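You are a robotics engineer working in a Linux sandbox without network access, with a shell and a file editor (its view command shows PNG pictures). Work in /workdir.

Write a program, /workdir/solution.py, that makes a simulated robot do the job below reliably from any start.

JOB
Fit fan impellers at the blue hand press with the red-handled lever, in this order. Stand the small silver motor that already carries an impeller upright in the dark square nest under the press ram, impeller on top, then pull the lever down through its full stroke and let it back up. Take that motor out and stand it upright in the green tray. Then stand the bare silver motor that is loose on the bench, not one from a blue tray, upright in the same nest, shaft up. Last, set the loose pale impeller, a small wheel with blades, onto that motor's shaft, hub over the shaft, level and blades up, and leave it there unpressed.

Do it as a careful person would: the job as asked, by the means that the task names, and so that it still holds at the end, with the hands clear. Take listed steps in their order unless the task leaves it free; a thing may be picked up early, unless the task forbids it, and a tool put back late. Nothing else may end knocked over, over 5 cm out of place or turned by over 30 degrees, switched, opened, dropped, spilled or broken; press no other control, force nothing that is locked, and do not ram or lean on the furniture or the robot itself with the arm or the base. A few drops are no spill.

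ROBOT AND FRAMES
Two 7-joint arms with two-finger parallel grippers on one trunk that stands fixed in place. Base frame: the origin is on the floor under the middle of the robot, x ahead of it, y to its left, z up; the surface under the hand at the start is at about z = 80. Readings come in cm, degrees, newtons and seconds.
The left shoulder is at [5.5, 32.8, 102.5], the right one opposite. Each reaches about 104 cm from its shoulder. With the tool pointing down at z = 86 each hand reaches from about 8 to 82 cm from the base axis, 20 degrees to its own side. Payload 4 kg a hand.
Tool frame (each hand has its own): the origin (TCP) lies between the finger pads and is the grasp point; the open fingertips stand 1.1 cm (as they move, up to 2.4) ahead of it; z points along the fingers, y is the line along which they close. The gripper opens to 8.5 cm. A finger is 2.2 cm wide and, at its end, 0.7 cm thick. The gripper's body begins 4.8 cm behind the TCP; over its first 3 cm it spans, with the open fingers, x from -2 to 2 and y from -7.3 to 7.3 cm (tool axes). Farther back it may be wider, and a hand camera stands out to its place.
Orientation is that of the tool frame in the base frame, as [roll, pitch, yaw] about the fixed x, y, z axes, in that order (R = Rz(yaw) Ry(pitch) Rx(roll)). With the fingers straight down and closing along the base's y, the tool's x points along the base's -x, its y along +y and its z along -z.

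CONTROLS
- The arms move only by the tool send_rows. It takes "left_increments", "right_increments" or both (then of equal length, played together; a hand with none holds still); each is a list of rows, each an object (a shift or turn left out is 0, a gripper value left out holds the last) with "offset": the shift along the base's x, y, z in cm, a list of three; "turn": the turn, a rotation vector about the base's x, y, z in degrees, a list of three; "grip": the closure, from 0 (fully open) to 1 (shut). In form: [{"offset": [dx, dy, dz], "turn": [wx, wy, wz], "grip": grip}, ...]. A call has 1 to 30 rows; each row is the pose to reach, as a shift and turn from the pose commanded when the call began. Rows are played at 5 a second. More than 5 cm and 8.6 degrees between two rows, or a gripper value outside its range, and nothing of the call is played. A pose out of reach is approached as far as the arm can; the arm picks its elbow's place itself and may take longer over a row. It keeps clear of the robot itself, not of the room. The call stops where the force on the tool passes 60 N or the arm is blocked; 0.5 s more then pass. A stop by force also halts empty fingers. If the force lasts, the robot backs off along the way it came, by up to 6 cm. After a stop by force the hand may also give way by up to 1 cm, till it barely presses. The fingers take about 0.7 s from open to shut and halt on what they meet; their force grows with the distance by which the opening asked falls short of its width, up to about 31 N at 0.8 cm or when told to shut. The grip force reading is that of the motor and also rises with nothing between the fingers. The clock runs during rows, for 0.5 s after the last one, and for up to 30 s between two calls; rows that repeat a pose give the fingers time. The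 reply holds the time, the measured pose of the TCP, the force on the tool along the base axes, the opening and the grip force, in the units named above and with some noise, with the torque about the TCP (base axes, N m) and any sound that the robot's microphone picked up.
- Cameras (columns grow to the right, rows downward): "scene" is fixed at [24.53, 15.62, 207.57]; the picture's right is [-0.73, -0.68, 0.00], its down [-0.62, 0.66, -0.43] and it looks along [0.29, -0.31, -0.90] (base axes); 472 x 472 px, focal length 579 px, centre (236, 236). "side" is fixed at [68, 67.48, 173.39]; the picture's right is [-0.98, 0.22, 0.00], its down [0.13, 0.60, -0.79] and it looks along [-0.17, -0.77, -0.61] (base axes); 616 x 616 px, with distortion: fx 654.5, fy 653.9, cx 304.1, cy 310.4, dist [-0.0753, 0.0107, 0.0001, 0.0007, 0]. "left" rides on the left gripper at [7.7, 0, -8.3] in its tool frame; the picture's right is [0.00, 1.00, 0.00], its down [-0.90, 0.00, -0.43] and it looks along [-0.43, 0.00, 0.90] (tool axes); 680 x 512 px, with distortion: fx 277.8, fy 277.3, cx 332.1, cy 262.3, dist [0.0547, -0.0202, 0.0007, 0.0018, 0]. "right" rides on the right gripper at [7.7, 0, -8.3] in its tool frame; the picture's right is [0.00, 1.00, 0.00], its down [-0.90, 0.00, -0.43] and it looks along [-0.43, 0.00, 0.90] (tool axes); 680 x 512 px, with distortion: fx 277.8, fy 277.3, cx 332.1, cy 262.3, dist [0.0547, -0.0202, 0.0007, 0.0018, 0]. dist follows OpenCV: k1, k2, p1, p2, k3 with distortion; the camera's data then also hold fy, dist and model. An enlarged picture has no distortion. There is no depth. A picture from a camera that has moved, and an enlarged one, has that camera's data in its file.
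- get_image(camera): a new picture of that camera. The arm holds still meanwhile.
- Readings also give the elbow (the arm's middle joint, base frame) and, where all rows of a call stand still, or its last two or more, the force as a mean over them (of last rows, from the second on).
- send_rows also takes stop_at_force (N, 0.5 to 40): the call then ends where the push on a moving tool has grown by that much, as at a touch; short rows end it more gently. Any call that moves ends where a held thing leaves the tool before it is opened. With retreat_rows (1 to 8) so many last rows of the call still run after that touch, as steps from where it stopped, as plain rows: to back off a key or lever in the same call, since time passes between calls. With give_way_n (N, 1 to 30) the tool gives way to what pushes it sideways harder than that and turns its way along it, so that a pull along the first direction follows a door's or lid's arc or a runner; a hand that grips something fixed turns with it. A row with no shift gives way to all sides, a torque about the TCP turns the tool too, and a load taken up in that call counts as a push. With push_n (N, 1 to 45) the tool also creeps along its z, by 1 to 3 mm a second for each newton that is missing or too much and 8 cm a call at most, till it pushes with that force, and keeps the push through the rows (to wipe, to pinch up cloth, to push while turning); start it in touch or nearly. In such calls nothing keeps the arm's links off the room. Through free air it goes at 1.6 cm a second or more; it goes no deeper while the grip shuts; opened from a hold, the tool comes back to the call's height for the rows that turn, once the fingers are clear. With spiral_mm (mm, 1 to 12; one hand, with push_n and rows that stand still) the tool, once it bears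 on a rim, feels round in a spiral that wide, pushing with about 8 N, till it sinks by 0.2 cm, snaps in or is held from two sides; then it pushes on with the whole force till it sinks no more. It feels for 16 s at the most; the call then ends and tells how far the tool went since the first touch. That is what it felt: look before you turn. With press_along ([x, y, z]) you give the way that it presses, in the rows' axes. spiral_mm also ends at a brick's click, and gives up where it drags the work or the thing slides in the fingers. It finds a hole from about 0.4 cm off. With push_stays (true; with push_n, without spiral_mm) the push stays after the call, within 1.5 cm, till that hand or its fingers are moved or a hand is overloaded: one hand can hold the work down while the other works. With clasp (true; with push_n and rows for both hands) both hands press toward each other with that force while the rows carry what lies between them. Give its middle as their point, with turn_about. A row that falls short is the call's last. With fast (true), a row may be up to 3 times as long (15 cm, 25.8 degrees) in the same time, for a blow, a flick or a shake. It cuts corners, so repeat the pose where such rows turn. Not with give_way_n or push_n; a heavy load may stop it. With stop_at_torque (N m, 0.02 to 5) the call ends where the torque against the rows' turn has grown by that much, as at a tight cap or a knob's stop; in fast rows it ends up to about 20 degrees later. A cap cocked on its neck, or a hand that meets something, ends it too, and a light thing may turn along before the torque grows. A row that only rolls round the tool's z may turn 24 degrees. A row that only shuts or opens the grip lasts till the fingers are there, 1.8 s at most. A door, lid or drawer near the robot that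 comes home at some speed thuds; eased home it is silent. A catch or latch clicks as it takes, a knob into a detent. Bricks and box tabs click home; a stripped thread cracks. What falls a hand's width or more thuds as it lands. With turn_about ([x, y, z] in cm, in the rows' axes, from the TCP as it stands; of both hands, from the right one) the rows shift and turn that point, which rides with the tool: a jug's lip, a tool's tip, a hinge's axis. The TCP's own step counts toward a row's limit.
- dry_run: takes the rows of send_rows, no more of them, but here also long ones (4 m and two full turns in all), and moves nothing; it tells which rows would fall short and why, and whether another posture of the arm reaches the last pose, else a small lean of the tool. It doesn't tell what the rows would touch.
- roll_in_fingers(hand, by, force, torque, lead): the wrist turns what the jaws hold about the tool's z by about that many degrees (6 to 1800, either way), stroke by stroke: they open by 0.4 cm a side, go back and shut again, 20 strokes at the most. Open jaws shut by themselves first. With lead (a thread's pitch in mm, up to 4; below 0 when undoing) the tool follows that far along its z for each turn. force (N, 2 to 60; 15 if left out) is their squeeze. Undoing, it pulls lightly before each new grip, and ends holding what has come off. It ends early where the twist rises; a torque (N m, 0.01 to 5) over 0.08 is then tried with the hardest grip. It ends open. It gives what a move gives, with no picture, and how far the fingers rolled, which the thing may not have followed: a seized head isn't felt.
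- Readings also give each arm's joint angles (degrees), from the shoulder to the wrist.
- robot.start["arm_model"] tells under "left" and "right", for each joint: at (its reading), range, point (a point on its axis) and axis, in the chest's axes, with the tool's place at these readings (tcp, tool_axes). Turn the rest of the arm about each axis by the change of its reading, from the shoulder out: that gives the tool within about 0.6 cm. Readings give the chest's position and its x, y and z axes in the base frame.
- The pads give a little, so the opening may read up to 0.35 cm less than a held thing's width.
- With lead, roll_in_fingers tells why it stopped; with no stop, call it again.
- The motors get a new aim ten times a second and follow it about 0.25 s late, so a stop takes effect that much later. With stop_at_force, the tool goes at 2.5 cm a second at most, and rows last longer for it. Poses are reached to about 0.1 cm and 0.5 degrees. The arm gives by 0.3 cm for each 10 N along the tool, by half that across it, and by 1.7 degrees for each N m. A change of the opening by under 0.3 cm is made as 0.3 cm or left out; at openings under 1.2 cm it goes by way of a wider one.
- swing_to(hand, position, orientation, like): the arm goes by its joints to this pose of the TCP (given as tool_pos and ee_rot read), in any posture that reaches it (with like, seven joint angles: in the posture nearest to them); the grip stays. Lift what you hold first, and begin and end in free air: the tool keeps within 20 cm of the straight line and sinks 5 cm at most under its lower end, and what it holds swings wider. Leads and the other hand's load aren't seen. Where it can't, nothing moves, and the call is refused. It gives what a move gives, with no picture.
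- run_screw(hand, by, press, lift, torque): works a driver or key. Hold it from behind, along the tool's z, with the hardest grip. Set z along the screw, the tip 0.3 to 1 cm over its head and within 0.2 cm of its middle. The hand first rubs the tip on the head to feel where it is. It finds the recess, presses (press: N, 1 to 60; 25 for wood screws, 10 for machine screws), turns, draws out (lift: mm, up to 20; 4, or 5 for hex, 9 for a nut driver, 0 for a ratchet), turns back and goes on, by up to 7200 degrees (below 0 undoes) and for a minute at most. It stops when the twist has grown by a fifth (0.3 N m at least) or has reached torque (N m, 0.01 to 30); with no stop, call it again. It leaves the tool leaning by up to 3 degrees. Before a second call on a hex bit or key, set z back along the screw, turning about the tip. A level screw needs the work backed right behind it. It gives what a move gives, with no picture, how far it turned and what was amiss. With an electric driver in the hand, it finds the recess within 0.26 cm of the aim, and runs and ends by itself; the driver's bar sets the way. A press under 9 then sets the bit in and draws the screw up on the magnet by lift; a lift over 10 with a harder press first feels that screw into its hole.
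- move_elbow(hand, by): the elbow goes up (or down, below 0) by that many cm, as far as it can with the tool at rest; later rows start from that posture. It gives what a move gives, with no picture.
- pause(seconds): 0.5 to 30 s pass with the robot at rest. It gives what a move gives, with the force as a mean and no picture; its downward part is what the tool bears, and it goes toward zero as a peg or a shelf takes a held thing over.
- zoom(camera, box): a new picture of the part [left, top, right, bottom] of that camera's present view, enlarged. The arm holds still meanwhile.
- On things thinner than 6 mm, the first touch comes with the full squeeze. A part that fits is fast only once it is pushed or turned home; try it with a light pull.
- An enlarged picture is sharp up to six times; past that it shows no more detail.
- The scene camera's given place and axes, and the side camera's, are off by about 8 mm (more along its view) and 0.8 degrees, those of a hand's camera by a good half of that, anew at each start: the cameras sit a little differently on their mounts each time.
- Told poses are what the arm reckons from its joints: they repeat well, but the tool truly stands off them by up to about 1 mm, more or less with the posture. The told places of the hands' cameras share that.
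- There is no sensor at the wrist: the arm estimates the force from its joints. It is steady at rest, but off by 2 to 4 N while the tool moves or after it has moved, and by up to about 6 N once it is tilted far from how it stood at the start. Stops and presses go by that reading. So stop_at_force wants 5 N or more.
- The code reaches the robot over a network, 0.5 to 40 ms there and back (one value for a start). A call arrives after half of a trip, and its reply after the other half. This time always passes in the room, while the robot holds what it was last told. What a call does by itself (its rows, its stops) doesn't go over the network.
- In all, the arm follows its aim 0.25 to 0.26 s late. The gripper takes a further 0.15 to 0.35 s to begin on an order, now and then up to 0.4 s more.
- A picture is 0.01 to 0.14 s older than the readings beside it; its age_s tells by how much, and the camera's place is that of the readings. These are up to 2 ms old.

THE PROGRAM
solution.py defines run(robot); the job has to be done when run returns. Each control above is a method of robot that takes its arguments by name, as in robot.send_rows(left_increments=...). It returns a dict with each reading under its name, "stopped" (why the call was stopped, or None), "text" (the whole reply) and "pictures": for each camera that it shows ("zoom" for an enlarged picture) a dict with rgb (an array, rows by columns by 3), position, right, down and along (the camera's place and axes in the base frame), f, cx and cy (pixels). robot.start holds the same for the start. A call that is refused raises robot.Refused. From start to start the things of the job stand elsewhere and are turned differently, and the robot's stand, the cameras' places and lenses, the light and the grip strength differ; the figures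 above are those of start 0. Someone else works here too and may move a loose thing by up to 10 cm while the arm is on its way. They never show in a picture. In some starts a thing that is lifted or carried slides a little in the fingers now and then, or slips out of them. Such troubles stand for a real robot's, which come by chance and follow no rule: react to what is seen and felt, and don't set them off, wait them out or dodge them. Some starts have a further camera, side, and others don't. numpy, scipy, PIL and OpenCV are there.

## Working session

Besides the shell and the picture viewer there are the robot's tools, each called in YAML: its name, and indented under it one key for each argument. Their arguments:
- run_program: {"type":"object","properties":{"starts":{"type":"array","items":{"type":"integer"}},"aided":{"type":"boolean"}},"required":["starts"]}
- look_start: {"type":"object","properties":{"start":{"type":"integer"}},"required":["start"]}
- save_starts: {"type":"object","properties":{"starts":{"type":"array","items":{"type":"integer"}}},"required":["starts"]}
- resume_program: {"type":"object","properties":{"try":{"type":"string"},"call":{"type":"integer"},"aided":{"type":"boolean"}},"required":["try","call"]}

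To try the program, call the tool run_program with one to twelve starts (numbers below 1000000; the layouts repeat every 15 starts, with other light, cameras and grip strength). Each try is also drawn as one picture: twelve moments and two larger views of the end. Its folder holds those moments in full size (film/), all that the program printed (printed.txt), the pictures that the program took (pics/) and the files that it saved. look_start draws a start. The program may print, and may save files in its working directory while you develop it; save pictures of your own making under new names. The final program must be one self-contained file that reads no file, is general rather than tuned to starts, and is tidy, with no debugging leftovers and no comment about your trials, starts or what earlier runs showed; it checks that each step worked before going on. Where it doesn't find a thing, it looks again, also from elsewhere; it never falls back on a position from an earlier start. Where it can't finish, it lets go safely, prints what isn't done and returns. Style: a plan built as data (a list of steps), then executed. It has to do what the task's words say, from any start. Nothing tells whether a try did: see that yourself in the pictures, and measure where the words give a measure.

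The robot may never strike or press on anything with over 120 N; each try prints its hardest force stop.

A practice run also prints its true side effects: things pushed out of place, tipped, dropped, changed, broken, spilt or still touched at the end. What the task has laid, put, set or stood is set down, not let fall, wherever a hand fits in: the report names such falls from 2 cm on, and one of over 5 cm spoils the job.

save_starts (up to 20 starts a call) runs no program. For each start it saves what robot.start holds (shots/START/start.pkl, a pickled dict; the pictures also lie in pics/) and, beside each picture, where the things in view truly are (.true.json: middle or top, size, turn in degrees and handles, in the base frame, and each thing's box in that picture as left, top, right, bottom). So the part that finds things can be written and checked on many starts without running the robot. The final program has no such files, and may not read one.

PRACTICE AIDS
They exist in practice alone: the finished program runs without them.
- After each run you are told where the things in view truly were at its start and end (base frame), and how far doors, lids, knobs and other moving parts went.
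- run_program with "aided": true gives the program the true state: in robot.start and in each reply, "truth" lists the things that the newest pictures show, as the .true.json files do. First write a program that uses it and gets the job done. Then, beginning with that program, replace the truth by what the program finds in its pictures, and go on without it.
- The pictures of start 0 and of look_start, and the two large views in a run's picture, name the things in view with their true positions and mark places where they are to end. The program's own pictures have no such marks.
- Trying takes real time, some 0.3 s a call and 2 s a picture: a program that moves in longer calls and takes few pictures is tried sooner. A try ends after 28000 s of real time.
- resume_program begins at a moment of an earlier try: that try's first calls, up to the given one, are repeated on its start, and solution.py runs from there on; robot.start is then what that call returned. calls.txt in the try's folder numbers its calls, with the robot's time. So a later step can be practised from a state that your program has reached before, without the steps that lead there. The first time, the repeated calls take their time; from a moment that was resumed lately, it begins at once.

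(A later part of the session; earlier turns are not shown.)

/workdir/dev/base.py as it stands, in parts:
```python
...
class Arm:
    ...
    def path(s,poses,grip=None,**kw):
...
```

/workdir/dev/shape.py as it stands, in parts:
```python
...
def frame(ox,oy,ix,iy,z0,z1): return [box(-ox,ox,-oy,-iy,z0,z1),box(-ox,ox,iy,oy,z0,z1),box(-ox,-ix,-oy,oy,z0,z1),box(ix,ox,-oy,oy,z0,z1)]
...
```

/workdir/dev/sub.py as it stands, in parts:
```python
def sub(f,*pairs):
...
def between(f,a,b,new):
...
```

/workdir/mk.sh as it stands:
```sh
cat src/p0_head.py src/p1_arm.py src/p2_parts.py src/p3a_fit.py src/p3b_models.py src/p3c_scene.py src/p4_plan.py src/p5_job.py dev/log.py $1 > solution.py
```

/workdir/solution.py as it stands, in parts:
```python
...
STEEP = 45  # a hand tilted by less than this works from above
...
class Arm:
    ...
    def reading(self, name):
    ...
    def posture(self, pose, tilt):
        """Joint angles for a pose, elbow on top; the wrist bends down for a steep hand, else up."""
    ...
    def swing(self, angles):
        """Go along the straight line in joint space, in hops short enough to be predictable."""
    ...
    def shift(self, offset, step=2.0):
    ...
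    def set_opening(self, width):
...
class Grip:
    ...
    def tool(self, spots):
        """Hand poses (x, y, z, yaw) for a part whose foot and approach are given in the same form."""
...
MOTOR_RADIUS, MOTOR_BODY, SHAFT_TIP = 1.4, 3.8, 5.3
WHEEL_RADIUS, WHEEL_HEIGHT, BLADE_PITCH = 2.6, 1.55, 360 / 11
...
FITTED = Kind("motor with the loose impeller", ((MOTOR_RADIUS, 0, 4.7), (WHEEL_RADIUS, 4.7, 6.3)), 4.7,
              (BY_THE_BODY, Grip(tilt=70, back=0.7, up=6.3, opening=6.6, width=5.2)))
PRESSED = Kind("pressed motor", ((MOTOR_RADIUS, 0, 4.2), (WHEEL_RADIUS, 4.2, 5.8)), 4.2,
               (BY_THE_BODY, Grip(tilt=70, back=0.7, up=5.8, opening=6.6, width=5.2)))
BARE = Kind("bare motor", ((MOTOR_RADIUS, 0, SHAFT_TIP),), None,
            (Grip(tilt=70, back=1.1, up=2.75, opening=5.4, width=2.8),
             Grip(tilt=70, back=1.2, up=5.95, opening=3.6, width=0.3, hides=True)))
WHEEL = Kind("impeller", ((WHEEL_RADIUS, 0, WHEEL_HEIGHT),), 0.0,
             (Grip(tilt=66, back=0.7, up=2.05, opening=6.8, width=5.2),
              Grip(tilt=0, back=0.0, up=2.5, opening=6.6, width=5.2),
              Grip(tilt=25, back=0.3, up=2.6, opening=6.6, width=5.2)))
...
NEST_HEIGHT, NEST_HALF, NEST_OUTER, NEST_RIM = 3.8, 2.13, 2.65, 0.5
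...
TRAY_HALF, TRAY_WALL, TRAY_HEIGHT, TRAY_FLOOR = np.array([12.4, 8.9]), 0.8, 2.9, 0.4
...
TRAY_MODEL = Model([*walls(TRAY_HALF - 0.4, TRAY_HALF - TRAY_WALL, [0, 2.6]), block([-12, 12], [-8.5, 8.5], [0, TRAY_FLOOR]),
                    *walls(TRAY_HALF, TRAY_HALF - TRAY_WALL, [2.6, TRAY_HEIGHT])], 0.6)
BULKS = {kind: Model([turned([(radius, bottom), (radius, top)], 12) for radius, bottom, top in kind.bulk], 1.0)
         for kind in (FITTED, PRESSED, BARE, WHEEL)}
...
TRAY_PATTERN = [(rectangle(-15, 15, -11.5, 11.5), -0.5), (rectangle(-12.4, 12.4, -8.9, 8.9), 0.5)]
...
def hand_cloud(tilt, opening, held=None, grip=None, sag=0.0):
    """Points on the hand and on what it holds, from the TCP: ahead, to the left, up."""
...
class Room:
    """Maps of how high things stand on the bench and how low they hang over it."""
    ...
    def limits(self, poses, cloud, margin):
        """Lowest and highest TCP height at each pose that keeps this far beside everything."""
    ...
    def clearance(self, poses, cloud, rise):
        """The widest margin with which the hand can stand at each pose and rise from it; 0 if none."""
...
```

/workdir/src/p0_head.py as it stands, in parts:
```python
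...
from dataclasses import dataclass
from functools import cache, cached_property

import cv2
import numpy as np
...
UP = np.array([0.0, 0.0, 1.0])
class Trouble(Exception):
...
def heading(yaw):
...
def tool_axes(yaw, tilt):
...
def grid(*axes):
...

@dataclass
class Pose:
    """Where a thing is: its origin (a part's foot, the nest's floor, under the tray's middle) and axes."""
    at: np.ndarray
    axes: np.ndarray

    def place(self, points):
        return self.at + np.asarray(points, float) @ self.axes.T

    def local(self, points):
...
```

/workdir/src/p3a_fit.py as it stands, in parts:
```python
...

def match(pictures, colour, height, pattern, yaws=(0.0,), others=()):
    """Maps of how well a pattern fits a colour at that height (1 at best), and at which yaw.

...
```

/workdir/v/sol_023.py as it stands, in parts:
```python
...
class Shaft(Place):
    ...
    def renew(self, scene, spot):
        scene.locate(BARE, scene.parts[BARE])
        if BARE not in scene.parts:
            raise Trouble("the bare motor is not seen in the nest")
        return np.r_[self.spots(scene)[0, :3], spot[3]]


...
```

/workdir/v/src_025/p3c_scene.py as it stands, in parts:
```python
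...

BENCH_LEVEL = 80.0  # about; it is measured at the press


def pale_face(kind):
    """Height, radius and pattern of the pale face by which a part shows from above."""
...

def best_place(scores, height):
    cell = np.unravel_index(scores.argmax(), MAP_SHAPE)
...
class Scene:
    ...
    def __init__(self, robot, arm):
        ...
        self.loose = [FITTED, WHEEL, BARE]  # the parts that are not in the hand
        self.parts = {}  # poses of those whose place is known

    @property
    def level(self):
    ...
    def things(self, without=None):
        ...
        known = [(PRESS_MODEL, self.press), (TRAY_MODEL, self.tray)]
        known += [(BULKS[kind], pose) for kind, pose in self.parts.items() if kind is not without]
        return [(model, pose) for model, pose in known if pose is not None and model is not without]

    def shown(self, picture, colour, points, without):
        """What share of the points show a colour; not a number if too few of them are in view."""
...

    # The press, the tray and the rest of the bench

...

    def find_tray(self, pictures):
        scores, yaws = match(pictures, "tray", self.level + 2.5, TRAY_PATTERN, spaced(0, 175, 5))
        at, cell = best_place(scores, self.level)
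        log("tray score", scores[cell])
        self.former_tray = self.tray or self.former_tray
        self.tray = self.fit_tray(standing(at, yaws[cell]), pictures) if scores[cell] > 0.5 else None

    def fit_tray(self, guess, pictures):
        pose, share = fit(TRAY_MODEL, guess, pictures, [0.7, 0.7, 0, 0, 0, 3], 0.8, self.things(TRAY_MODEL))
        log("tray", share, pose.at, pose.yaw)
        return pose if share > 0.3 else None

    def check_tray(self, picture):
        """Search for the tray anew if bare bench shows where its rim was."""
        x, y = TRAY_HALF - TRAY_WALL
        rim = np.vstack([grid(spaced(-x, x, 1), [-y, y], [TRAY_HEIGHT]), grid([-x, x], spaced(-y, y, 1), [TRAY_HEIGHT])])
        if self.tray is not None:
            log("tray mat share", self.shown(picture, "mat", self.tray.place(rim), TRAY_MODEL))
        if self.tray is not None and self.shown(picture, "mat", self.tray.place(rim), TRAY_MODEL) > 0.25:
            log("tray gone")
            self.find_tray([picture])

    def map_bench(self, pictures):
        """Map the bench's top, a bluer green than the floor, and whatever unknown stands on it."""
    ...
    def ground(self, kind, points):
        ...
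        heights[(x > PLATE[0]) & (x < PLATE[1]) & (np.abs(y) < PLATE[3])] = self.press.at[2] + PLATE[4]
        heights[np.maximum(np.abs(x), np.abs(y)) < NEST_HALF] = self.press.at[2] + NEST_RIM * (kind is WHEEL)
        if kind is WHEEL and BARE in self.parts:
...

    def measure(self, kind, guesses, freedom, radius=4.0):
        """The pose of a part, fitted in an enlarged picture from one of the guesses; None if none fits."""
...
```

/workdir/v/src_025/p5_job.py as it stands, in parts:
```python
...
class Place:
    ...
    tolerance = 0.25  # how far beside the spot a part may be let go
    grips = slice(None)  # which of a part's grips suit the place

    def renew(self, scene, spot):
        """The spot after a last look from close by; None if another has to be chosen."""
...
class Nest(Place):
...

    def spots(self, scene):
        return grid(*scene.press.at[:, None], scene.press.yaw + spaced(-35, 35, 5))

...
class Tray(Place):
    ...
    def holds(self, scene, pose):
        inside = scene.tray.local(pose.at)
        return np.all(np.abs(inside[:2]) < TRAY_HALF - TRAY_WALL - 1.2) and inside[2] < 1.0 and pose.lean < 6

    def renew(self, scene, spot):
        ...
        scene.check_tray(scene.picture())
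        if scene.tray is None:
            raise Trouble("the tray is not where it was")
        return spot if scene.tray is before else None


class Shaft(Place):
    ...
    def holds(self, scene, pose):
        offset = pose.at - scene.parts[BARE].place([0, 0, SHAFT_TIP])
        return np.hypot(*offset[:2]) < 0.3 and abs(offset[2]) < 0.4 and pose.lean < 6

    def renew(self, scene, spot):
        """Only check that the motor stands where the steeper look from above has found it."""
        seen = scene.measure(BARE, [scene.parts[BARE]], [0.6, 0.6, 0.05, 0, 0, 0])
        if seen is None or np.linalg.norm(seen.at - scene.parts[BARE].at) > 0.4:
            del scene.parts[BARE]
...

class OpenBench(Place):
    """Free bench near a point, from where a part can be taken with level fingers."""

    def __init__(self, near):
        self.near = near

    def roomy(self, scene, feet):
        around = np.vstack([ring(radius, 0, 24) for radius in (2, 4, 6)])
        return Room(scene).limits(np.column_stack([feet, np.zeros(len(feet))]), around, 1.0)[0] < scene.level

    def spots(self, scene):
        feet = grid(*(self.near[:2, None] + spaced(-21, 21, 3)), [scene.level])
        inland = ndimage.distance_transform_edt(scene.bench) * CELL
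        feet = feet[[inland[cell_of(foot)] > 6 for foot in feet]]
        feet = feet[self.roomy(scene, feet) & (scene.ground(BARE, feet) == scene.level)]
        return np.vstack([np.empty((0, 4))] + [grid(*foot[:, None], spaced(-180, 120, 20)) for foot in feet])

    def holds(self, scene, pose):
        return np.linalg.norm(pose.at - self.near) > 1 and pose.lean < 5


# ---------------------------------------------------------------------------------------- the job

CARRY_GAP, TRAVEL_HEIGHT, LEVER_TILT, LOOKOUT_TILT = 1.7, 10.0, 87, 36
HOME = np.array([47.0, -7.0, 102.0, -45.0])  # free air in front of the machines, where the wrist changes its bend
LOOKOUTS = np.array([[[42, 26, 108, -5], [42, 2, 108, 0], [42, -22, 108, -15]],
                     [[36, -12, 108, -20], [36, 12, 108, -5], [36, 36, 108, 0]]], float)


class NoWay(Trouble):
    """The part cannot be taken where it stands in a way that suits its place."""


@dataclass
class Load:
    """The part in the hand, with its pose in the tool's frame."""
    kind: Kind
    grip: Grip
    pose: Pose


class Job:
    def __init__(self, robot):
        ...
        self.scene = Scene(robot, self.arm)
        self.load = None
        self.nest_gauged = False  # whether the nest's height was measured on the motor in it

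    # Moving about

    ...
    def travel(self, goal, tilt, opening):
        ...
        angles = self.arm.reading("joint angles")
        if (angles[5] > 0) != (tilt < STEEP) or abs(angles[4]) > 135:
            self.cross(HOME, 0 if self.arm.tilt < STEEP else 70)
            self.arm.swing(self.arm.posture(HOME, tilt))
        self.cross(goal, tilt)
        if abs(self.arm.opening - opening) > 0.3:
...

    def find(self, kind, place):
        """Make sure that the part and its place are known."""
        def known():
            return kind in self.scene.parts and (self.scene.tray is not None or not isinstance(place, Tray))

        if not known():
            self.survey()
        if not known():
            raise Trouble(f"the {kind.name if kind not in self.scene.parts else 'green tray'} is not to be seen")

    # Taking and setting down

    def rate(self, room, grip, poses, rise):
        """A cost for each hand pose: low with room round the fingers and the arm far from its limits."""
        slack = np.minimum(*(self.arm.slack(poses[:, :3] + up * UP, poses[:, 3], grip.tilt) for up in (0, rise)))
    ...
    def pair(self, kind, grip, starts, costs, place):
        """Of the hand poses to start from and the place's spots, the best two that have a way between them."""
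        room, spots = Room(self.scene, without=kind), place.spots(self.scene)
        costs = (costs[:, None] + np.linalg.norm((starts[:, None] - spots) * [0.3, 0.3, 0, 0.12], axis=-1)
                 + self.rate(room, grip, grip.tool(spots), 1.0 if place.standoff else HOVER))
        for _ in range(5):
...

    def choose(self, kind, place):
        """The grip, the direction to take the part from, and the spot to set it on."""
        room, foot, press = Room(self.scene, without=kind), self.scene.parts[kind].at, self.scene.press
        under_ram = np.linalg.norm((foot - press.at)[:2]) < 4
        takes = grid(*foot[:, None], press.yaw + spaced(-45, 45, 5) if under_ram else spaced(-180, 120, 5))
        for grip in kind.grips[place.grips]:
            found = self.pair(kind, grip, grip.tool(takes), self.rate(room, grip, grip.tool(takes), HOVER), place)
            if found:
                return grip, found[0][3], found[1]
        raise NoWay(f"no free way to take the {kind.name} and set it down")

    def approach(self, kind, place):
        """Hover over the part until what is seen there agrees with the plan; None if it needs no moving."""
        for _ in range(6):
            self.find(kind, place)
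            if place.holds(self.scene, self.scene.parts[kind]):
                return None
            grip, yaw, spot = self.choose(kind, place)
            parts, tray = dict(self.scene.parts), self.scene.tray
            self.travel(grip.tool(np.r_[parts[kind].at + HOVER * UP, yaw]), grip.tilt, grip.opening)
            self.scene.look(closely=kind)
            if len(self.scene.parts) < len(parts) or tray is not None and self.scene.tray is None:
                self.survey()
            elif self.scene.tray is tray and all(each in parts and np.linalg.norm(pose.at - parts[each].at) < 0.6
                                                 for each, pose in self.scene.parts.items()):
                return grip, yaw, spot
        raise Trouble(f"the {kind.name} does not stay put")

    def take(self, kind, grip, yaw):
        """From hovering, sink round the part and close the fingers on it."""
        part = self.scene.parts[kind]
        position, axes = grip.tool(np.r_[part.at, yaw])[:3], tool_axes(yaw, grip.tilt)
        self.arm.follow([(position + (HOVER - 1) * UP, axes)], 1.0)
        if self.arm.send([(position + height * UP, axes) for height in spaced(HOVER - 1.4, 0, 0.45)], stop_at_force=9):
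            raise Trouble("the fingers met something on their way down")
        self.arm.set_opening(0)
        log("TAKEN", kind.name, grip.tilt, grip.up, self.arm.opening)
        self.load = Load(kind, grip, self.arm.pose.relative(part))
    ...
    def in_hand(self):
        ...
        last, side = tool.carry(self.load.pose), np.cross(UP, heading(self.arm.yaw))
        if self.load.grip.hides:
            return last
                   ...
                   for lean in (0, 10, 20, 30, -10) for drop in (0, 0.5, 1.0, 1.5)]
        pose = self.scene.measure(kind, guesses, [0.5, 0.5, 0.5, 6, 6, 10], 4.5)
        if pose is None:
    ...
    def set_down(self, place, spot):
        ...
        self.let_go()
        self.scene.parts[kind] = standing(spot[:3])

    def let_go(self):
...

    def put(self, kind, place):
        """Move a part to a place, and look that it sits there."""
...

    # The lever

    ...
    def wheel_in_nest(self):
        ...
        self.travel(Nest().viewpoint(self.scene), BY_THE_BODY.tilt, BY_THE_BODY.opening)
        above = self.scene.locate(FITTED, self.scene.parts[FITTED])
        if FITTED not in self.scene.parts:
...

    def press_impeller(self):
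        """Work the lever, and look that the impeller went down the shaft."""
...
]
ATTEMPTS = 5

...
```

```bash
cd /workdir; python - <<'E'
import sys; sys.path.insert(0,'dev')
from sub import *
between('p3c_scene.py','def pale_face','def best_place','''@dataclass
class Load:
    """The part in the hand, with its pose in the tool's frame."""
    kind: Kind
    grip: Grip
    pose: Pose


''')
sub('p3c_scene.py',('''BENCH_LEVEL = 80.0  # about; it is measured at the press
''','''BENCH_LEVEL = 80.0  # about; it is measured at the press
POOR_FIT = 0.68  # as a part of a good one
'''),
('''        self.parts = {}  # poses of those whose place is known
''','''        self.parts = {}  # poses of those whose place is known
        self.load = None
'''),
('''        known += [(BULKS[kind], pose) for kind, pose in self.parts.items() if kind is not without]
''','''        held = [(self.load.kind, self.arm.pose.carry(self.load.pose))] if self.load else []
        known += [(looks(kind).bulk, pose) for kind, pose in [*self.parts.items(), *held] if kind is not without]
'''),
('''NEST_RIM * (kind is WHEEL)''','''NEST_RIM * (kind.bulk[0][0] > NEST_HALF)'''))
between('p3c_scene.py','    def shown(','    # The press, the tray','''    def in_view(self, picture, points, without):
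        """The pixels of those points that a picture shows."""
        pixels = picture.project(points)
        seen = picture.inside(pixels)
        for model, pose in picture.hand + self.things(without):
            seen &= ~model.hides(pose.local(points), pose.local(picture.camera.at))
        return pixels[seen]

''')
between('p3c_scene.py','    def find_tray(','    def map_bench','''    def find_tray(self, pictures):
        scores, yaws = match(pictures, "tray", self.level + 2.5, TRAY_PATTERN, spaced(0, 175, 5))
        at, cell = best_place(scores, self.level)
        pose, share = self.fit_tray(standing(at, yaws[cell]), pictures)
        log("tray", scores[cell], share, pose.at, pose.yaw)
        self.former_tray = self.tray or self.former_tray
        self.tray = pose if scores[cell] > 0.5 and share > 0.3 else None

    def fit_tray(self, guess, pictures):
        return fit(TRAY_MODEL, guess, pictures, [0.7, 0.7, 0, 0, 0, 3], 0.8, self.things(TRAY_MODEL))

    def check_tray(self, picture):
        """Search for the tray anew if the picture shows a good part of its place, but not its edges there."""
        x, y = TRAY_HALF - TRAY_WALL
        rim = np.vstack([grid(spaced(-x, x, 1), [-y, y], [TRAY_HEIGHT]), grid([-x, x], spaced(-y, y, 1), [TRAY_HEIGHT])])
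        if self.tray is not None and len(self.in_view(picture, self.tray.place(rim), TRAY_MODEL)) > len(rim) / 5:
            pose, share = self.fit_tray(self.tray, [picture])
            log("tray check", share, np.linalg.norm(pose.at - self.tray.at), len(self.in_view(picture, self.tray.place(rim), TRAY_MODEL)))
            if share < 0.24 or np.linalg.norm(pose.at - self.tray.at) > 1.3:
                log("tray gone")
                self.find_tray([picture])

''')
between('p3c_scene.py','    def measure(',None,'''    def form(self, kind):
        """What a loose part was last seen as: itself, or fallen over."""
        return next(each for each in self.loose if each.upright is kind.upright)

    def measure(self, kind, guesses, freedom=(0.6, 0.6, 0.6, 3, 3, 10), radius=4.0):
        """A part's pose, fitted in an enlarged picture from one of the guesses, and how well (1 is good)."""
        look, fallen, others = looks(kind), isinstance(kind, Fallen), self.things(kind)
        picture = self.picture(guesses[0].place(look.height * UP), radius + 3 * fallen)
        if picture is None:
            return None, 0.0
        if fallen:
            guesses = overlays(look.seat.place(look.model.points), picture, guesses[0].at)[:8]
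            freedom = [0.6, 0.6, 0.6, 8, 8, 10]
        spins, best = [0] if kind.wheel is None else np.arange(4) * BLADE_PITCH / 4, (None, POOR_FIT * look.good)
        for guess in guesses:
            starts = [guess.carry(look.seat).carry(standing([0, 0, 0], spin)) for spin in spins]
            best = max([best] + [fit(look.model, start, [picture], freedom, 0.6, others) for start in starts], key=share_of)
            if share_of(best) > look.good and not fallen:
                break
        if best[0] is None:
            log("no fit", kind.name, guesses[0].at)
            return None, 0.0
        pose, share = fit(look.model, best[0], [picture], freedom, 0.15, others)
        if fallen:
            middle = pose.place(kind.upright.bulk[-1][2] / 2 * UP)
            pose = standing(middle - look.height * UP, np.degrees(np.arctan2(pose.axes[1, 2], pose.axes[0, 2])))
        else:
            pose = pose.carry(standing(-look.seat.at))
        log(kind.name, round(share, 2), pose.at, pose.yaw, pose.lean)
        return pose, share / look.good

    def above_ground(self, kind, pose):
        face = looks(kind).height * UP
        return (pose.place(face) - face)[2] - self.ground(kind, pose.at[None])[0]

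    def grounded(self, kind, pose):
        """The pose moved along the line of sight onto what the part rests on, if it is near enough for that."""
        face, above = looks(kind).height * UP, self.above_ground(kind, pose)
        if abs(above) > 0.8 or pose.lean > 5:
            return pose
        sight = pose.place(face) - self.arm.pose.place(self.mounting.at)
        return standing(pose.place(face) - face - above * sight / sight[2], pose.yaw)

    def candidates(self, kind, picture):
        """Where a picture may show a part: on the bench, on the press or on the bare motor; best first."""
        look, ground, found = looks(kind), self.ground(kind, MAP_POINTS), []
        known = [(looks(each).bulk, pose) for each, pose in self.parts.items() if (each, kind) != (BARE, WHEEL)]
        for level in self.level + np.array([0.1, NEST_HEIGHT - 0.2, NEST_HEIGHT + SHAFT_TIP]):
            here = (np.abs(ground - level) < 0.8) & (True if self.bench is None else self.bench)
            if here.any():
                scores = match([picture], "pale", level + look.height, look.pattern, others=known)[0] * here
                peaks = (scores > 0.62) & (scores == cv2.dilate(scores, disc(3)))
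                found += zip(scores[peaks], MAP_POINTS[peaks] + level * UP)
        for score, at in sorted(found, key=lambda each: -each[0])[:3]:
            log("candidate", kind.name, score, at)
            yield kind, standing(at)

    def search(self, kind, picture):
        """Measure a part where it was; failing that, look for it all over a picture, upright or fallen."""
        last = [(kind, self.parts.pop(kind))] if kind in self.parts else []
        forms = [kind.upright] + [each for each in FALLEN if each.upright is kind.upright and self.bench is not None]
        best = POOR_FIT, kind, None
        for form, guess in chain(last, *(self.candidates(form, picture) for form in forms)):
            pose, rating = self.measure(form, [guess])
            if rating > best[0] and -1.5 < self.above_ground(form, pose) < 1.5 + isinstance(form, Fallen):
                best = rating, form, self.grounded(form, pose)
                if rating > 1:
                    break
        _, form, pose = best
        if pose is not None:
            self.loose[self.loose.index(kind)], self.parts[form] = form, pose
            log("   snapped", form.name, pose.at)

    def look(self, closely=None):
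        """Take a picture: measure one part, forget what has left its place and search for what is missing."""
        picture = self.picture()
        if self.press is None:
            self.find_press([picture])
        if self.press is not None:
            for kind, pose in list(self.parts.items()):
                pixels = self.in_view(picture, pose.place(ring(looks(kind).radius, looks(kind).height, 16)), kind)
                if kind is not closely and len(pixels) >= 12 and picture.sample(picture.colours["green"], pixels[None]).mean() > 0.6:
                    log("gone", kind.name)
                    del self.parts[kind]
            for kind in sorted(self.loose, key=lambda each: each is not closely):
                if kind is closely or kind not in self.parts:
                    self.search(kind, picture)
        return picture


''')
sub('p0_head.py',('from functools import cache, cached_property\n','from functools import cache, cached_property\nfrom itertools import chain\n'))
sub('p3a_fit.py',('''def match(pictures''','''def overlays(points, picture, near):
    """For each heading, the pose close to a place in which a thing's points cover most of what is pale; best first."""
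    points, shifts = points[::len(points) // 150], grid(spaced(-3, 3, 0.3), spaced(-3, 3, 0.3), [0])
    rated = []
    for yaw in spaced(0, 345, 15):
        pixels = picture.project(standing(near, yaw).place(points) + shifts[:, None])
        cover = picture.sample(picture.colours["pale"], pixels).mean(1)
        rated.append((standing(near + shifts[cover.argmax()], yaw), cover.max()))
    return [pose for pose, _ in sorted(rated, key=share_of, reverse=True)]


def match(pictures'''))

# ---- job
sub('p5_job.py',
('''    grips = slice(None)  # which of a part's grips suit the place
''','''    grips = slice(None)  # which of a part's grips suit the place
    final = True  # whether a part that is found there can be left as it is
'''),
('''    def spots(self, scene):
        return grid(*scene.press.at[:, None]''','''    def spots(self, scene):
        return grid(*scene.press.at[:, None]'''),
('''        inside = scene.tray.local(pose.at)
        return np.all''','''        if scene.tray is None:
            return False
        inside = scene.tray.local(pose.at)
        return np.all'''),
('''        seen = scene.measure(BARE, [scene.parts[BARE]], [0.6, 0.6, 0.05, 0, 0, 0])
''','''        seen, _ = scene.measure(BARE, [scene.parts[BARE]], [0.6, 0.6, 0.05, 0, 0, 0])
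'''),
('''        offset = pose.at - scene.parts[BARE].place([0, 0, SHAFT_TIP])
''','''        if BARE not in scene.parts:
            return False
        offset = pose.at - scene.parts[BARE].place([0, 0, SHAFT_TIP])
'''))
between('p5_job.py','class OpenBench','# ---------------------------------------------------------------------------------------- the job','''class OpenBench(Place):
    """Free bench near a point, from where a part can be taken with level fingers."""
    final = False

    def __init__(self, near):
        self.near = near

    def feet(self, scene, span):
        feet = grid(*(self.near[:2, None] + spaced(-span, span, 3)), [scene.level])
        inland = ndimage.distance_transform_edt(scene.bench) * CELL
        feet = feet[np.array([inland[cell_of(foot)] > 6 for foot in feet]) & (scene.ground(BARE, feet) == scene.level)]
        around = np.vstack([ring(radius, 0, 24) for radius in (2, 4, 6)])
        return feet[Room(scene).limits(np.column_stack([feet, np.zeros(len(feet))]), around, 1.0)[0] < scene.level]

    def spots(self, scene):
        return np.vstack([np.empty((0, 4))] + [grid(*foot[:, None], spaced(-180, 120, 20)) for foot in self.feet(scene, 21)])

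    def holds(self, scene, pose):
        return pose.lean < 5


class Clearing(OpenBench):
    """Free bench where the hand can turn a fallen part up: across the arm's reach, so the wrist stays bent."""

    def __init__(self, near, kind, turn_up):
        super().__init__(near)
        self.kind, self.turn_up, self.grips = kind, turn_up, slice(1) if turn_up else slice(1, None)

    def spots(self, scene):
        feet, room, first, last = self.feet(scene, 60), Room(scene, without=self.kind), self.kind.grips[0], self.kind.raised_grip
        outward = np.degrees(np.arctan2(*(feet - scene.arm.shoulder).T[1::-1]))
        spots = np.vstack([np.column_stack([feet, outward + side]) for side in (-95, -75, -55, 55, 75, 95)])
        for tilt in spaced(first.tilt, last.tilt, 15):
            spots = spots[scene.arm.slack(spots[:, :3] + 5 * UP, spots[:, 3], tilt) > 3]
        for grip in (first, last):
            spots = spots[room.clearance(grip.tool(spots), hand_cloud(grip.tilt, grip.opening), HOVER) >= 1]
        return spots


''')
between('p5_job.py','@dataclass\nclass Load','class Job:','')
sub('p5_job.py',
('''        self.load = None
        self.nest_gauged = False  # whether the nest's height was measured on the motor in it
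''','''        self.nest_gauged = False  # whether the nest's height was measured on the motor in it
        self.dropped = None  # a part that has left the fingers, and is to be set down anew wherever it landed
'''),
('''        if (angles[5] > 0) != (tilt < STEEP) or abs(angles[4]) > 135:
            self.cross(HOME, 0 if self.arm.tilt < STEEP else 70)
            self.arm.swing(self.arm.posture(HOME, tilt))
''','''        if angles[5] > 0 and self.arm.tilt > STEEP:
            self.cross(np.r_[self.here[:2], max(self.here[2], self.scene.level + TRAVEL_HEIGHT), self.here[3]], 0)
            angles = self.arm.reading("joint angles")
        if (angles[5] > 0) != (tilt < STEEP) or abs(angles[4]) > 135:
            self.cross(HOME, 0 if self.arm.tilt < STEEP else 70)
            self.arm.swing(self.arm.posture(HOME, max(tilt, 0)))
'''))
between('p5_job.py','    def find(self, kind, place)','    # Taking and setting','''    def find(self, kind, place):
        """Make sure that the part and its place are known; tells whether it is itself or has fallen over."""
        def missing():
            if self.scene.form(kind) not in self.scene.parts:
                return kind.name
            return "green tray" if isinstance(place, Tray) and self.scene.tray is None else None

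        if missing():
            self.survey()
        if missing():
            raise Trouble(f"the {missing()} is not to be seen")
        return self.scene.form(kind)

''')
sub('p5_job.py',
('''        room, spots = Room(self.scene, without=kind), place.spots(self.scene)
''','''        room, spots = Room(self.scene, without=kind), place.spots(self.scene)
        spots[:, 3] = grip.approach(spots[:, 3])
'''))
between('p5_job.py','    def choose(self','    def take(self','''    def choose(self, kind, place):
        """The grip, the direction to take the part from, and the spot to set it on."""
        room, part, press = Room(self.scene, without=kind), self.scene.parts[kind], self.scene.press
        under_ram = np.linalg.norm((part.at - press.at)[:2]) < 4
        yaws = press.yaw + spaced(-45, 45, 5) if under_ram else spaced(-180, 120, 5)
        for grip in kind.grips[place.grips]:
            takes = grip.tool(grid(*part.at[:, None], yaws if grip.turn is None else [grip.approach(part.yaw)]))
            costs = self.rate(room, grip, takes, HOVER)
            found = np.isfinite(costs).any() and self.pair(kind, grip, takes, costs, place)
            if found:
                return grip, found[0][3], found[1]
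        raise NoWay(f"no free way to take the {kind.name} and set it down")

    def approach(self, kind, place):
        """Hover over the part until what is seen there agrees with the plan; None if it needs no moving."""
        scene = self.scene
        for count in range(6):
            if self.find(kind, place) is not kind:
                raise Trouble(f"the {kind.name} is not as it was")
            if place.final and kind is not self.dropped and place.holds(scene, scene.parts[kind]):
                return None
            grip, yaw, spot = self.choose(kind, place)
            parts, tray = dict(scene.parts), scene.tray
            self.travel(grip.tool(np.r_[parts[kind].at + HOVER * UP, yaw]), grip.tilt, grip.opening)
            picture = scene.look(closely=kind)
            if not count:
                scene.check_tray(picture)
            if len(scene.parts) < len(parts) or tray is not None and scene.tray is None:
                self.survey()
            elif scene.tray is tray and all(each in parts and np.linalg.norm(pose.at - parts[each].at) < 0.6
                                            for each, pose in scene.parts.items()):
                seen = yaw if grip.turn is None else grip.approach(scene.parts[kind].yaw)
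                if abs(seen - yaw) < 10:
                    return grip, seen, spot
        raise Trouble(f"the {kind.name} does not stay put")

''')
s=open('src/p5_job.py').read().replace('self.load','self.scene.load').replace('grip.hides','grip.blind'); open('src/p5_job.py','w').write(s)
sub('p5_job.py',
('''        self.scene.load = Load(kind, grip, self.arm.pose.relative(part))
''','''        self.scene.load, self.dropped = Load(kind, grip, self.arm.pose.relative(part)), None
'''),
('''        if self.scene.load.grip.blind:''','''        if self.scene.load.grip.blind or isinstance(kind, Fallen):'''),
('''        pose = self.scene.measure(kind, guesses, [0.5, 0.5, 0.5, 6, 6, 10], 4.5)''','''        pose, _ = self.scene.measure(kind, guesses, [0.5, 0.5, 0.5, 6, 6, 10], 4.5)'''),
('''        self.scene.parts[kind] = standing(spot[:3])
''','''        self.scene.parts[kind] = standing(spot[:3], spot[3] - (grip.turn or 0))
'''))
between('p5_job.py','    def put(self','    # The lever','''    def turn_up(self, spot):
        """Turn the hand up with a fallen part in it, keeping that part just off the bench."""
        kind, held = self.scene.load.kind, self.scene.load.pose.carry(self.scene.load.kind.rest)
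        points = held.place(np.vstack([ring(radius, z, 16) for radius, *heights in kind.upright.bulk for z in heights]))
        grip, start, waypoints = kind.raised_grip, self.arm.position, []
        goal = grip.tool(spot)[:3]
        for part in spaced(0, 1, 1 / 14):
            axes = tool_axes(spot[3], kind.grips[0].tilt + part * (grip.tilt - kind.grips[0].tilt))
            height = spot[2] + 1.2 - (points @ axes[2]).min()
            waypoints.append((np.r_[(start + part * (goal - start))[:2], height], axes))
        self.arm.follow(waypoints, 3.0)
        self.scene.load = Load(kind.raised, grip, Pose(goal, axes).relative(standing(spot[:3], spot[3])))

    def put(self, kind, place):
        """Move a part to a place, and look that it sits there."""
        plan = self.approach(kind, place)
        if plan is None:
            return
        grip, yaw, spot = plan
        self.take(kind, grip, yaw)
        spot = self.carry(place, spot)
        if isinstance(kind, Fallen) and grip is kind.grips[0]:
            self.turn_up(spot)
            kind, grip = kind.raised, kind.raised_grip
        self.set_down(place, spot)
        try:
            viewpoint = place.viewpoint(self.scene, grip.tool(spot))
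            self.arm.shift((viewpoint[2] - self.here[2]) * UP, 0.6)
            self.cross(viewpoint, grip.tilt)
        except Trouble:
            del self.scene.parts[kind]
            raise
        picture = self.scene.look(closely=kind)
        if isinstance(place, Tray):
            self.scene.check_tray(picture)
        if kind not in self.scene.parts or not place.holds(self.scene, self.scene.parts[kind]):
            raise Trouble(f"the {kind.name} does not sit right")

    def move(self, kind, place):
        """Put a part in its place: first stand it up if it has fallen; go by the open bench if it is hemmed in."""
        while True:
            form = self.find(kind, place)
            goal = place if form is kind else Clearing(self.scene.parts[form].at, form, turn_up=True)
            try:
                self.put(form, goal)
            except NoWay:
                near = self.scene.parts[form].at
                self.put(form, OpenBench(near) if form is kind else Clearing(near, form, turn_up=False))
                self.put(form, goal)
            if form is kind:
                return

''')
between('p5_job.py','        above = self.scene.locate(FITTED','    def press_impeller','''        pose, _ = self.scene.measure(FITTED, [self.scene.parts[FITTED]])
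        if pose is None or np.linalg.norm(pose.at - self.scene.press.at) > 1:
            del self.scene.parts[FITTED]
            raise Trouble("the motor is not seen in the nest")
        log("wheel height", self.scene.above_ground(FITTED, pose))
        return self.scene.above_ground(FITTED, pose)

''')
sub('p5_job.py',('''        if self.scene.load is not None:
            self.let_go()
''','''        if self.scene.load is not None:
            self.dropped = self.scene.load.kind
            self.let_go()
'''),('ATTEMPTS = 5','ATTEMPTS = 8'))
E
cat > dev/log.py <<'E'


class LOG:
    job = None
    count = 0


def log(*items):
    def show(x):
        if isinstance(x, np.ndarray):
            return "[" + " ".join(f"{v:.2f}" for v in x) + "]"
        return f"{x:.2f}" if isinstance(x, (float, np.floating)) else str(x)
    if LOG.job is not None:
        with open("log.txt", "a") as f:
            f.write(f"{LOG.job.arm.reply['time']:.0f} " + " ".join(map(show, items)) + "\n")


def _dump_pictures(original):
    def picture(self, *a, **k):
        import pickle
        p = original(self, *a, **k)
        if p is not None and LOG.job is not None:
            LOG.count += 1
            flat = lambda q: None if q is None else (q.at, q.axes)
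            pickle.dump(dict(n=LOG.count, time=self.arm.reply["time"], camera=flat(p.camera), tool=flat(self.arm.pose), opening=self.arm.opening,
                             press=flat(self.press), tray=flat(self.tray), parts={k.name: flat(v) for k, v in self.parts.items()}, args=a),
                        open("shots.pkl", "ab"))
        return p
    return picture


Scene.picture = _dump_pictures(Scene.picture)
E
cat > dev/mishap.py <<'E'


# ---- practice harness: lets parts go in mid-carry, to produce fallen parts
MISHAP = dict(kinds=MISHAP_KINDS, left=dict())
_follow = Job.follow


def _follow_and_lose(self, path, tilts, step):
    load = self.scene.load
    name = load and load.kind.name
    if load is None or name not in MISHAP["kinds"] or MISHAP["left"].get(name, 1) == 0:
        return _follow(self, path, tilts, step)
    MISHAP["left"][name] = 0
    rng = np.random.default_rng(int(np.asarray(self.robot.start["pictures"]["left"]["rgb"], np.int64).sum()) + len(name))
    cut = int(len(path) * rng.uniform(*MISHAP["kinds"][name]))
    _follow(self, path[:max(cut, 3)], tilts, step)
    arm = self.arm
    if load.kind is BARE or load.kind is PRESSED:
        arm.follow([(arm.position + 1.5 * UP, tool_axes(arm.yaw, arm.tilt - 42))], 2.5)
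        arm.set_opening(load.grip.opening)
    elif load.kind is FITTED:
        arm.set_opening(3.3)
        arm.shift(-3 * heading(arm.yaw), 0.6)
    else:
        arm.set_opening(6.8)
    arm.shift(-3 * heading(arm.yaw) + 2 * UP, 2)
    arm.set_opening(0)
    log("MISHAP", name, self.here)
    raise Trouble("practice mishap")


Job.follow = _follow_and_lose
E
sh mk.sh; python - <<'E'
import solution as S
for k in S.FALLEN:
    print(k.name,k.bulk, len(S.looks(k).model.points), S.looks(k).height)
    for g in k.grips: print('   ',[round(float(v),2) for v in (g.tilt,g.back,g.up,g.opening,g.width)],g.turn)
E
```

```text
fallen motor with the loose impeller ((np.float64(4.084421623681865), 0, 5.2),) 2616 2.1393895701493766
    [-11.6, 1.18, 3.33, 4.6, 2.8] 0
    [66.0, 2.32, 2.32, 4.6, 2.8] 0
    [66.0, 2.62, 2.97, 7.0, 5.2] 180
    [25.0, 1.72, 2.93, 4.6, 2.8] 0
    [25.0, 2.18, 3.42, 7.0, 5.2] 180
    [0.0, 1.21, 3.04, 4.6, 2.8] 0
    [0.0, 1.79, 3.51, 7.0, 5.2] 180
fallen pressed motor ((np.float64(3.8948684188300895), 0, 5.2),) 2616 2.1451147061829436
    [-10.0, 0.98, 3.37, 4.6, 2.8] 0
    [66.0, 2.17, 2.34, 4.6, 2.8] 0
    [66.0, 2.37, 2.96, 7.0, 5.2] 180
    [66.0, 0.68, 2.45, 7.8, 6.0] 90
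    [66.0, 0.68, 2.45, 7.8, 6.0] -90
    [25.0, 1.57, 2.94, 4.6, 2.8] 0
    [25.0, 1.92, 3.41, 7.0, 5.2] 180
    [25.0, 0.31, 2.82, 7.8, 6.0] 90
    [25.0, 0.31, 2.82, 7.8, 6.0] -90
    [0.0, 1.06, 3.06, 4.6, 2.8] 0
    [0.0, 1.54, 3.49, 7.0, 5.2] 180
    [0.0, 0.0, 2.89, 7.8, 6.0] 90
    [0.0, 0.0, 2.89, 7.8, 6.0] -90
fallen bare motor ((np.float64(2.9970819141291414), 0, 2.8),) 1124 1.4000000000000006
    [-26.0, 0.35, 2.85, 4.6, 2.8] 0
    [66.0, 1.76, 2.17, 4.6, 2.8] 0
    [66.0, 0.46, 2.17, 4.6, 2.8] 180
    [66.0, 0.81, 2.03, 7.1, 5.3] 90
    [66.0, 0.81, 2.03, 7.1, 5.3] -90
    [25.0, 1.16, 2.81, 4.6, 2.8] 0
    [25.0, -0.14, 2.81, 4.6, 2.8] 180
    [25.0, 0.38, 2.51, 7.1, 5.3] 90
    [25.0, 0.38, 2.51, 7.1, 5.3] -90
    [0.0, 0.65, 2.61, 4.6, 2.8] 0
    [0.0, -0.65, 2.61, 4.6, 2.8] 180
    [0.0, 0.0, 2.29, 7.1, 5.3] 90
    [0.0, 0.0, 2.29, 7.1, 5.3] -90
fallen impeller ((np.float64(2.713047179833038), 0, 5.2),) 1492 2.6
    [-24.0, -1.27, 3.3, 7.0, 5.2] 0
    [66.0, 1.3, 2.97, 7.0, 5.2] 0
    [66.0, 0.65, 2.97, 7.0, 5.2] 180
    [66.0, 1.16, 3.12, 3.35, 1.55] 90
    [66.0, 1.16, 3.12, 3.35, 1.55] -90
    [25.0, 0.86, 3.42, 7.0, 5.2] 0
    [25.0, 0.21, 3.42, 7.0, 5.2] 180
    [25.0, 0.54, 3.75, 3.35, 1.55] 90
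    [25.0, 0.54, 3.75, 3.35, 1.55] -90
    [0.0, 0.48, 3.51, 7.0, 5.2] 0
    [0.0, -0.18, 3.51, 7.0, 5.2] 180
    [0.0, -0.0, 3.87, 3.35, 1.55] 90
    [0.0, -0.0, 3.87, 3.35, 1.55] -90
overturned impeller ((2.6, 0, 1.55),) 1492 0.775
    [-24.0, -0.4, 2.45, 6.8, 5.2] None
    [66.0, 0.7, 2.05, 6.8, 5.2] None
    [0.0, 0.0, 2.5, 6.6, 5.2] None
    [25.0, 0.3, 2.6, 6.6, 5.2] None
```

```bash
cd /workdir; cat > mkm.sh <<'E'
echo "MISHAP_KINDS = $1" > /tmp/kinds.py; sh mk.sh "/tmp/kinds.py dev/mishap.py"; python -c "import solution"
E
sh mkm.sh '{"motor with the loose impeller": (0.1, 0.6), "pressed motor": (0.2, 0.9), "bare motor": (0.1, 0.7)}'
```

```text
(no output)
```

run_program:
  starts: [61,63]

```text
start 61: the program ran to its end; ended at 1093 s after 662 calls; force stops 0; side effects: motor new tipped; picture: runs/026_start61/film.png
truly, at the start (base frame, cm): motor with loose impeller middle [65.6, 19.3, 82.6], turned 137.0 degrees; arbor press nest top [68.0, 8.0, 83.8], turned -90.0 degrees; arbor press lever middle [74.5, 2.0, 116.3], turned to -0.0 degrees (shut 0.0, open 100.0); passed tray top [37.9, -22.1, 80.4], turned 90.0 degrees; untested small motor middle [51.5, 6.1, 82.6], turned 90.0 degrees; unchecked impeller middle [39.9, -3.9, 80.8], turned -77.0 degrees; passed tray middle [37.9, -22.1, 81.5], turned 90.0 degrees; motor reject tray middle [40.0, -48.1, 82.5], turned 0.0 degrees; motor tester ram middle [70.0, -25.0, 103.9], slid to 0.0 (shut 0.0, open 8.5); arbor press ram middle [68.0, 8.0, 106.5], slid to -0.0 (shut 0.0, open 6.0); motor tester power switch middle [67.5, -37.7, 84.8], turned to 0.0 degrees (shut 0.0, open 70.0); impeller middle [65.6, 19.3, 85.5], slid to 0.0 (shut 0.0, open 0.5); motor tester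 start button middle [68.1, -43.0, 84.5], slid to -0.0 (shut 0.0, open 0.4)
truly, at the end (base frame, cm): motor with loose impeller middle [42.9, -15.2, 83.0], turned 125.0 degrees; arbor press nest top [68.0, 8.0, 83.8], turned -90.0 degrees; arbor press lever middle [74.5, 2.0, 116.3], turned to -0.0 degrees (shut 0.0, open 100.0); passed tray top [37.9, -22.1, 80.4], turned 90.0 degrees; untested small motor middle [54.8, 14.6, 81.3], turned 13.0 degrees; unchecked impeller middle [39.9, -3.9, 80.8], turned -77.0 degrees; impeller middle [42.9, -15.2, 85.4], slid to 0.5 (shut 0.0, open 0.5); passed tray middle [37.9, -22.1, 81.5], turned 90.0 degrees; motor tester ram middle [70.0, -25.0, 103.9], slid to 0.0 (shut 0.0, open 8.5); motor reject tray middle [40.0, -48.1, 82.5], turned 0.0 degrees; motor bench tools drawer middle [42.0, -18.0, 69.0], slid to 0.0 (shut 0.0, open 35.2); to check tray middle [38.0, -73.1, 81.5], turned -90.0 degrees; motor tester power switch middle [67.5, -37.7, 84.8], turned to 0.0 degrees (shut 0.0, open 70.0); arbor press ram middle [68.0, 8.0, 106.5], slid to 0.0 (shut 0.0, open 6.0); motor tester start button middle [68.1, -43.0, 84.5], slid to -0.0 (shut 0.0, open 0.4)
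truly, parts that move: arbor press lever turns from 0 (shut) to 100 (open) degrees: -0 at the start, -0 to 100 on the way, -0 at the end; motor tester ram slides from 0 (shut) to 85 (open) mm: 0 at the start, 0 to 0 on the way, 0 at the end; arbor press ram slides from 0 (shut) to 60 (open) mm: -0 at the start, -0 to 60 on the way, 0 at the end; motor tester power switch turns from 0 (shut) to 70 (open) degrees: 0 at the start, 0 to 0 on the way, 0 at the end; impeller slides from 0 (shut) to 5 (open) mm: 0 at the start, 0 to 5 on the way, 5 at the end; motor tester start button slides from 0 (shut) to 4 (open) mm: -0 at the start, -0 to -0 on the way, -0 at the end; impeller balancer power switch turns from 0 (shut) to 70 (open) degrees: 0 at the start, 0 to 0 on the way, 0 at the end; motor bench tools drawer slides from 0 (shut) to 352 (open) mm: 0 at the start, 0 to 0 on the way, 0 at the end
Trouble while trying to stand the motor that carries an impeller in the nest: practice mishap.
Trouble while trying to stand that motor in the green tray: practice mishap.
Trouble while trying to stand the bare motor in the nest: practice mishap.
Trouble while trying to stand the bare motor in the nest: the fallen bare motor does not stay put.
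Trouble while trying to stand the bare motor in the nest: the fallen bare motor does not stay put.
Trouble while trying to stand the bare motor in the nest: the fallen bare motor does not stay put.
Trouble while trying to stand the bare motor in the nest: the fallen bare motor does not stay put.
Trouble while trying to stand the bare motor in the nest: the fallen bare motor does not stay put.
Trouble while trying to stand the bare motor in the nest: the fallen bare motor does not stay put.
Trouble while trying to stand the bare motor in the nest: the fallen bare motor does not stay put.
Not done: stand the bare motor in the nest; set the loose impeller on its shaft; take the hand away.

start 63: the program ran to its end; ended at 448 s after 266 calls; force stops 0; side effects: rotor tipped; picture: runs/026_start63/film.png
truly, at the start (base frame, cm): motor with loose impeller middle [51.6, 8.8, 82.6], turned -58.0 degrees; arbor press nest top [68.0, 8.0, 83.8], turned -90.0 degrees; arbor press lever middle [74.5, 2.0, 116.3], turned to -0.0 degrees (shut 0.0, open 100.0); passed tray top [39.9, -24.6, 80.4], turned -136.0 degrees; untested small motor middle [44.6, 20.5, 82.6], turned 142.0 degrees; unchecked impeller middle [45.3, -3.3, 80.8], turned 5.0 degrees; passed tray middle [39.9, -24.6, 81.5], turned -136.0 degrees; motor tester ram middle [70.0, -25.0, 103.9], slid to 0.0 (shut 0.0, open 8.5); motor reject tray middle [40.0, -51.1, 82.5], turned 0.0 degrees; impeller middle [51.6, 8.8, 85.5], slid to 0.0 (shut 0.0, open 0.5); arbor press ram middle [68.0, 8.0, 106.5], slid to -0.0 (shut 0.0, open 6.0); motor tester power switch middle [67.5, -37.7, 84.8], turned to 0.0 degrees (shut 0.0, open 70.0); motor tester start button middle [68.1,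 -43.0, 84.5], slid to -0.0 (shut 0.0, open 0.4)
truly, at the end (base frame, cm): motor with loose impeller middle [39.3, -4.7, 82.0], turned -42.0 degrees; arbor press nest top [68.0, 8.0, 83.8], turned -90.0 degrees; arbor press lever middle [74.5, 2.0, 116.3], turned to -0.0 degrees (shut 0.0, open 100.0); passed tray top [39.9, -24.6, 80.4], turned -136.0 degrees; untested small motor middle [44.6, 20.5, 82.6], turned 142.0 degrees; unchecked impeller middle [45.3, -3.3, 80.8], turned 5.0 degrees; impeller middle [37.7, -6.3, 82.6], slid to 0.5 (shut 0.0, open 0.5); passed tray middle [39.9, -24.6, 81.5], turned -136.0 degrees; motor bench tools drawer middle [42.0, -18.0, 69.0], slid to 0.0 (shut 0.0, open 35.2); arbor press ram middle [68.0, 8.0, 106.5], slid to 0.0 (shut 0.0, open 6.0); motor reject tray middle [40.0, -51.1, 82.5], turned 0.0 degrees; to check tray middle [38.0, -76.1, 81.5], turned -90.0 degrees
truly, parts that move: arbor press lever turns from 0 (shut) to 100 (open) degrees: -0 at the start, -0 to 100 on the way, -0 at the end; motor tester ram slides from 0 (shut) to 85 (open) mm: 0 at the start, 0 to 0 on the way, 0 at the end; impeller slides from 0 (shut) to 5 (open) mm: 0 at the start, 0 to 5 on the way, 5 at the end; arbor press ram slides from 0 (shut) to 60 (open) mm: -0 at the start, -0 to 60 on the way, 0 at the end; motor tester power switch turns from 0 (shut) to 70 (open) degrees: 0 at the start, 0 to 0 on the way, 0 at the end; motor tester start button slides from 0 (shut) to 4 (open) mm: -0 at the start, -0 to -0 on the way, -0 at the end; impeller balancer power switch turns from 0 (shut) to 70 (open) degrees: 0 at the start, 0 to 0 on the way, 0 at the end; motor bench tools drawer slides from 0 (shut) to 352 (open) mm: 0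 at the start, 0 to 0 on the way, 0 at the end
Trouble while trying to stand the motor that carries an impeller in the nest: practice mishap.
Trouble while trying to stand that motor in the green tray: practice mishap.
Trouble while trying to stand that motor in the green tray: the arm was stopped: stopped in row 11 (left hand): the held thing left the tool; the commanded pose is now the measured one.
Trouble while trying to stand that motor in the green tray: the fingers did not close on the fallen pressed motor.
Trouble while trying to stand that motor in the green tray: the arm fell short of its aim.
Trouble while trying to stand that motor in the green tray: the arm fell short of its aim.
Trouble while trying to stand that motor in the green tray: the arm fell short of its aim.
Trouble while trying to stand that motor in the green tray: the arm fell short of its aim.
Trouble while trying to stand that motor in the green tray: the arm fell short of its aim.
Not done: stand that motor in the green tray; stand the bare motor in the nest; set the loose impeller on its shaft; take the hand away.
```

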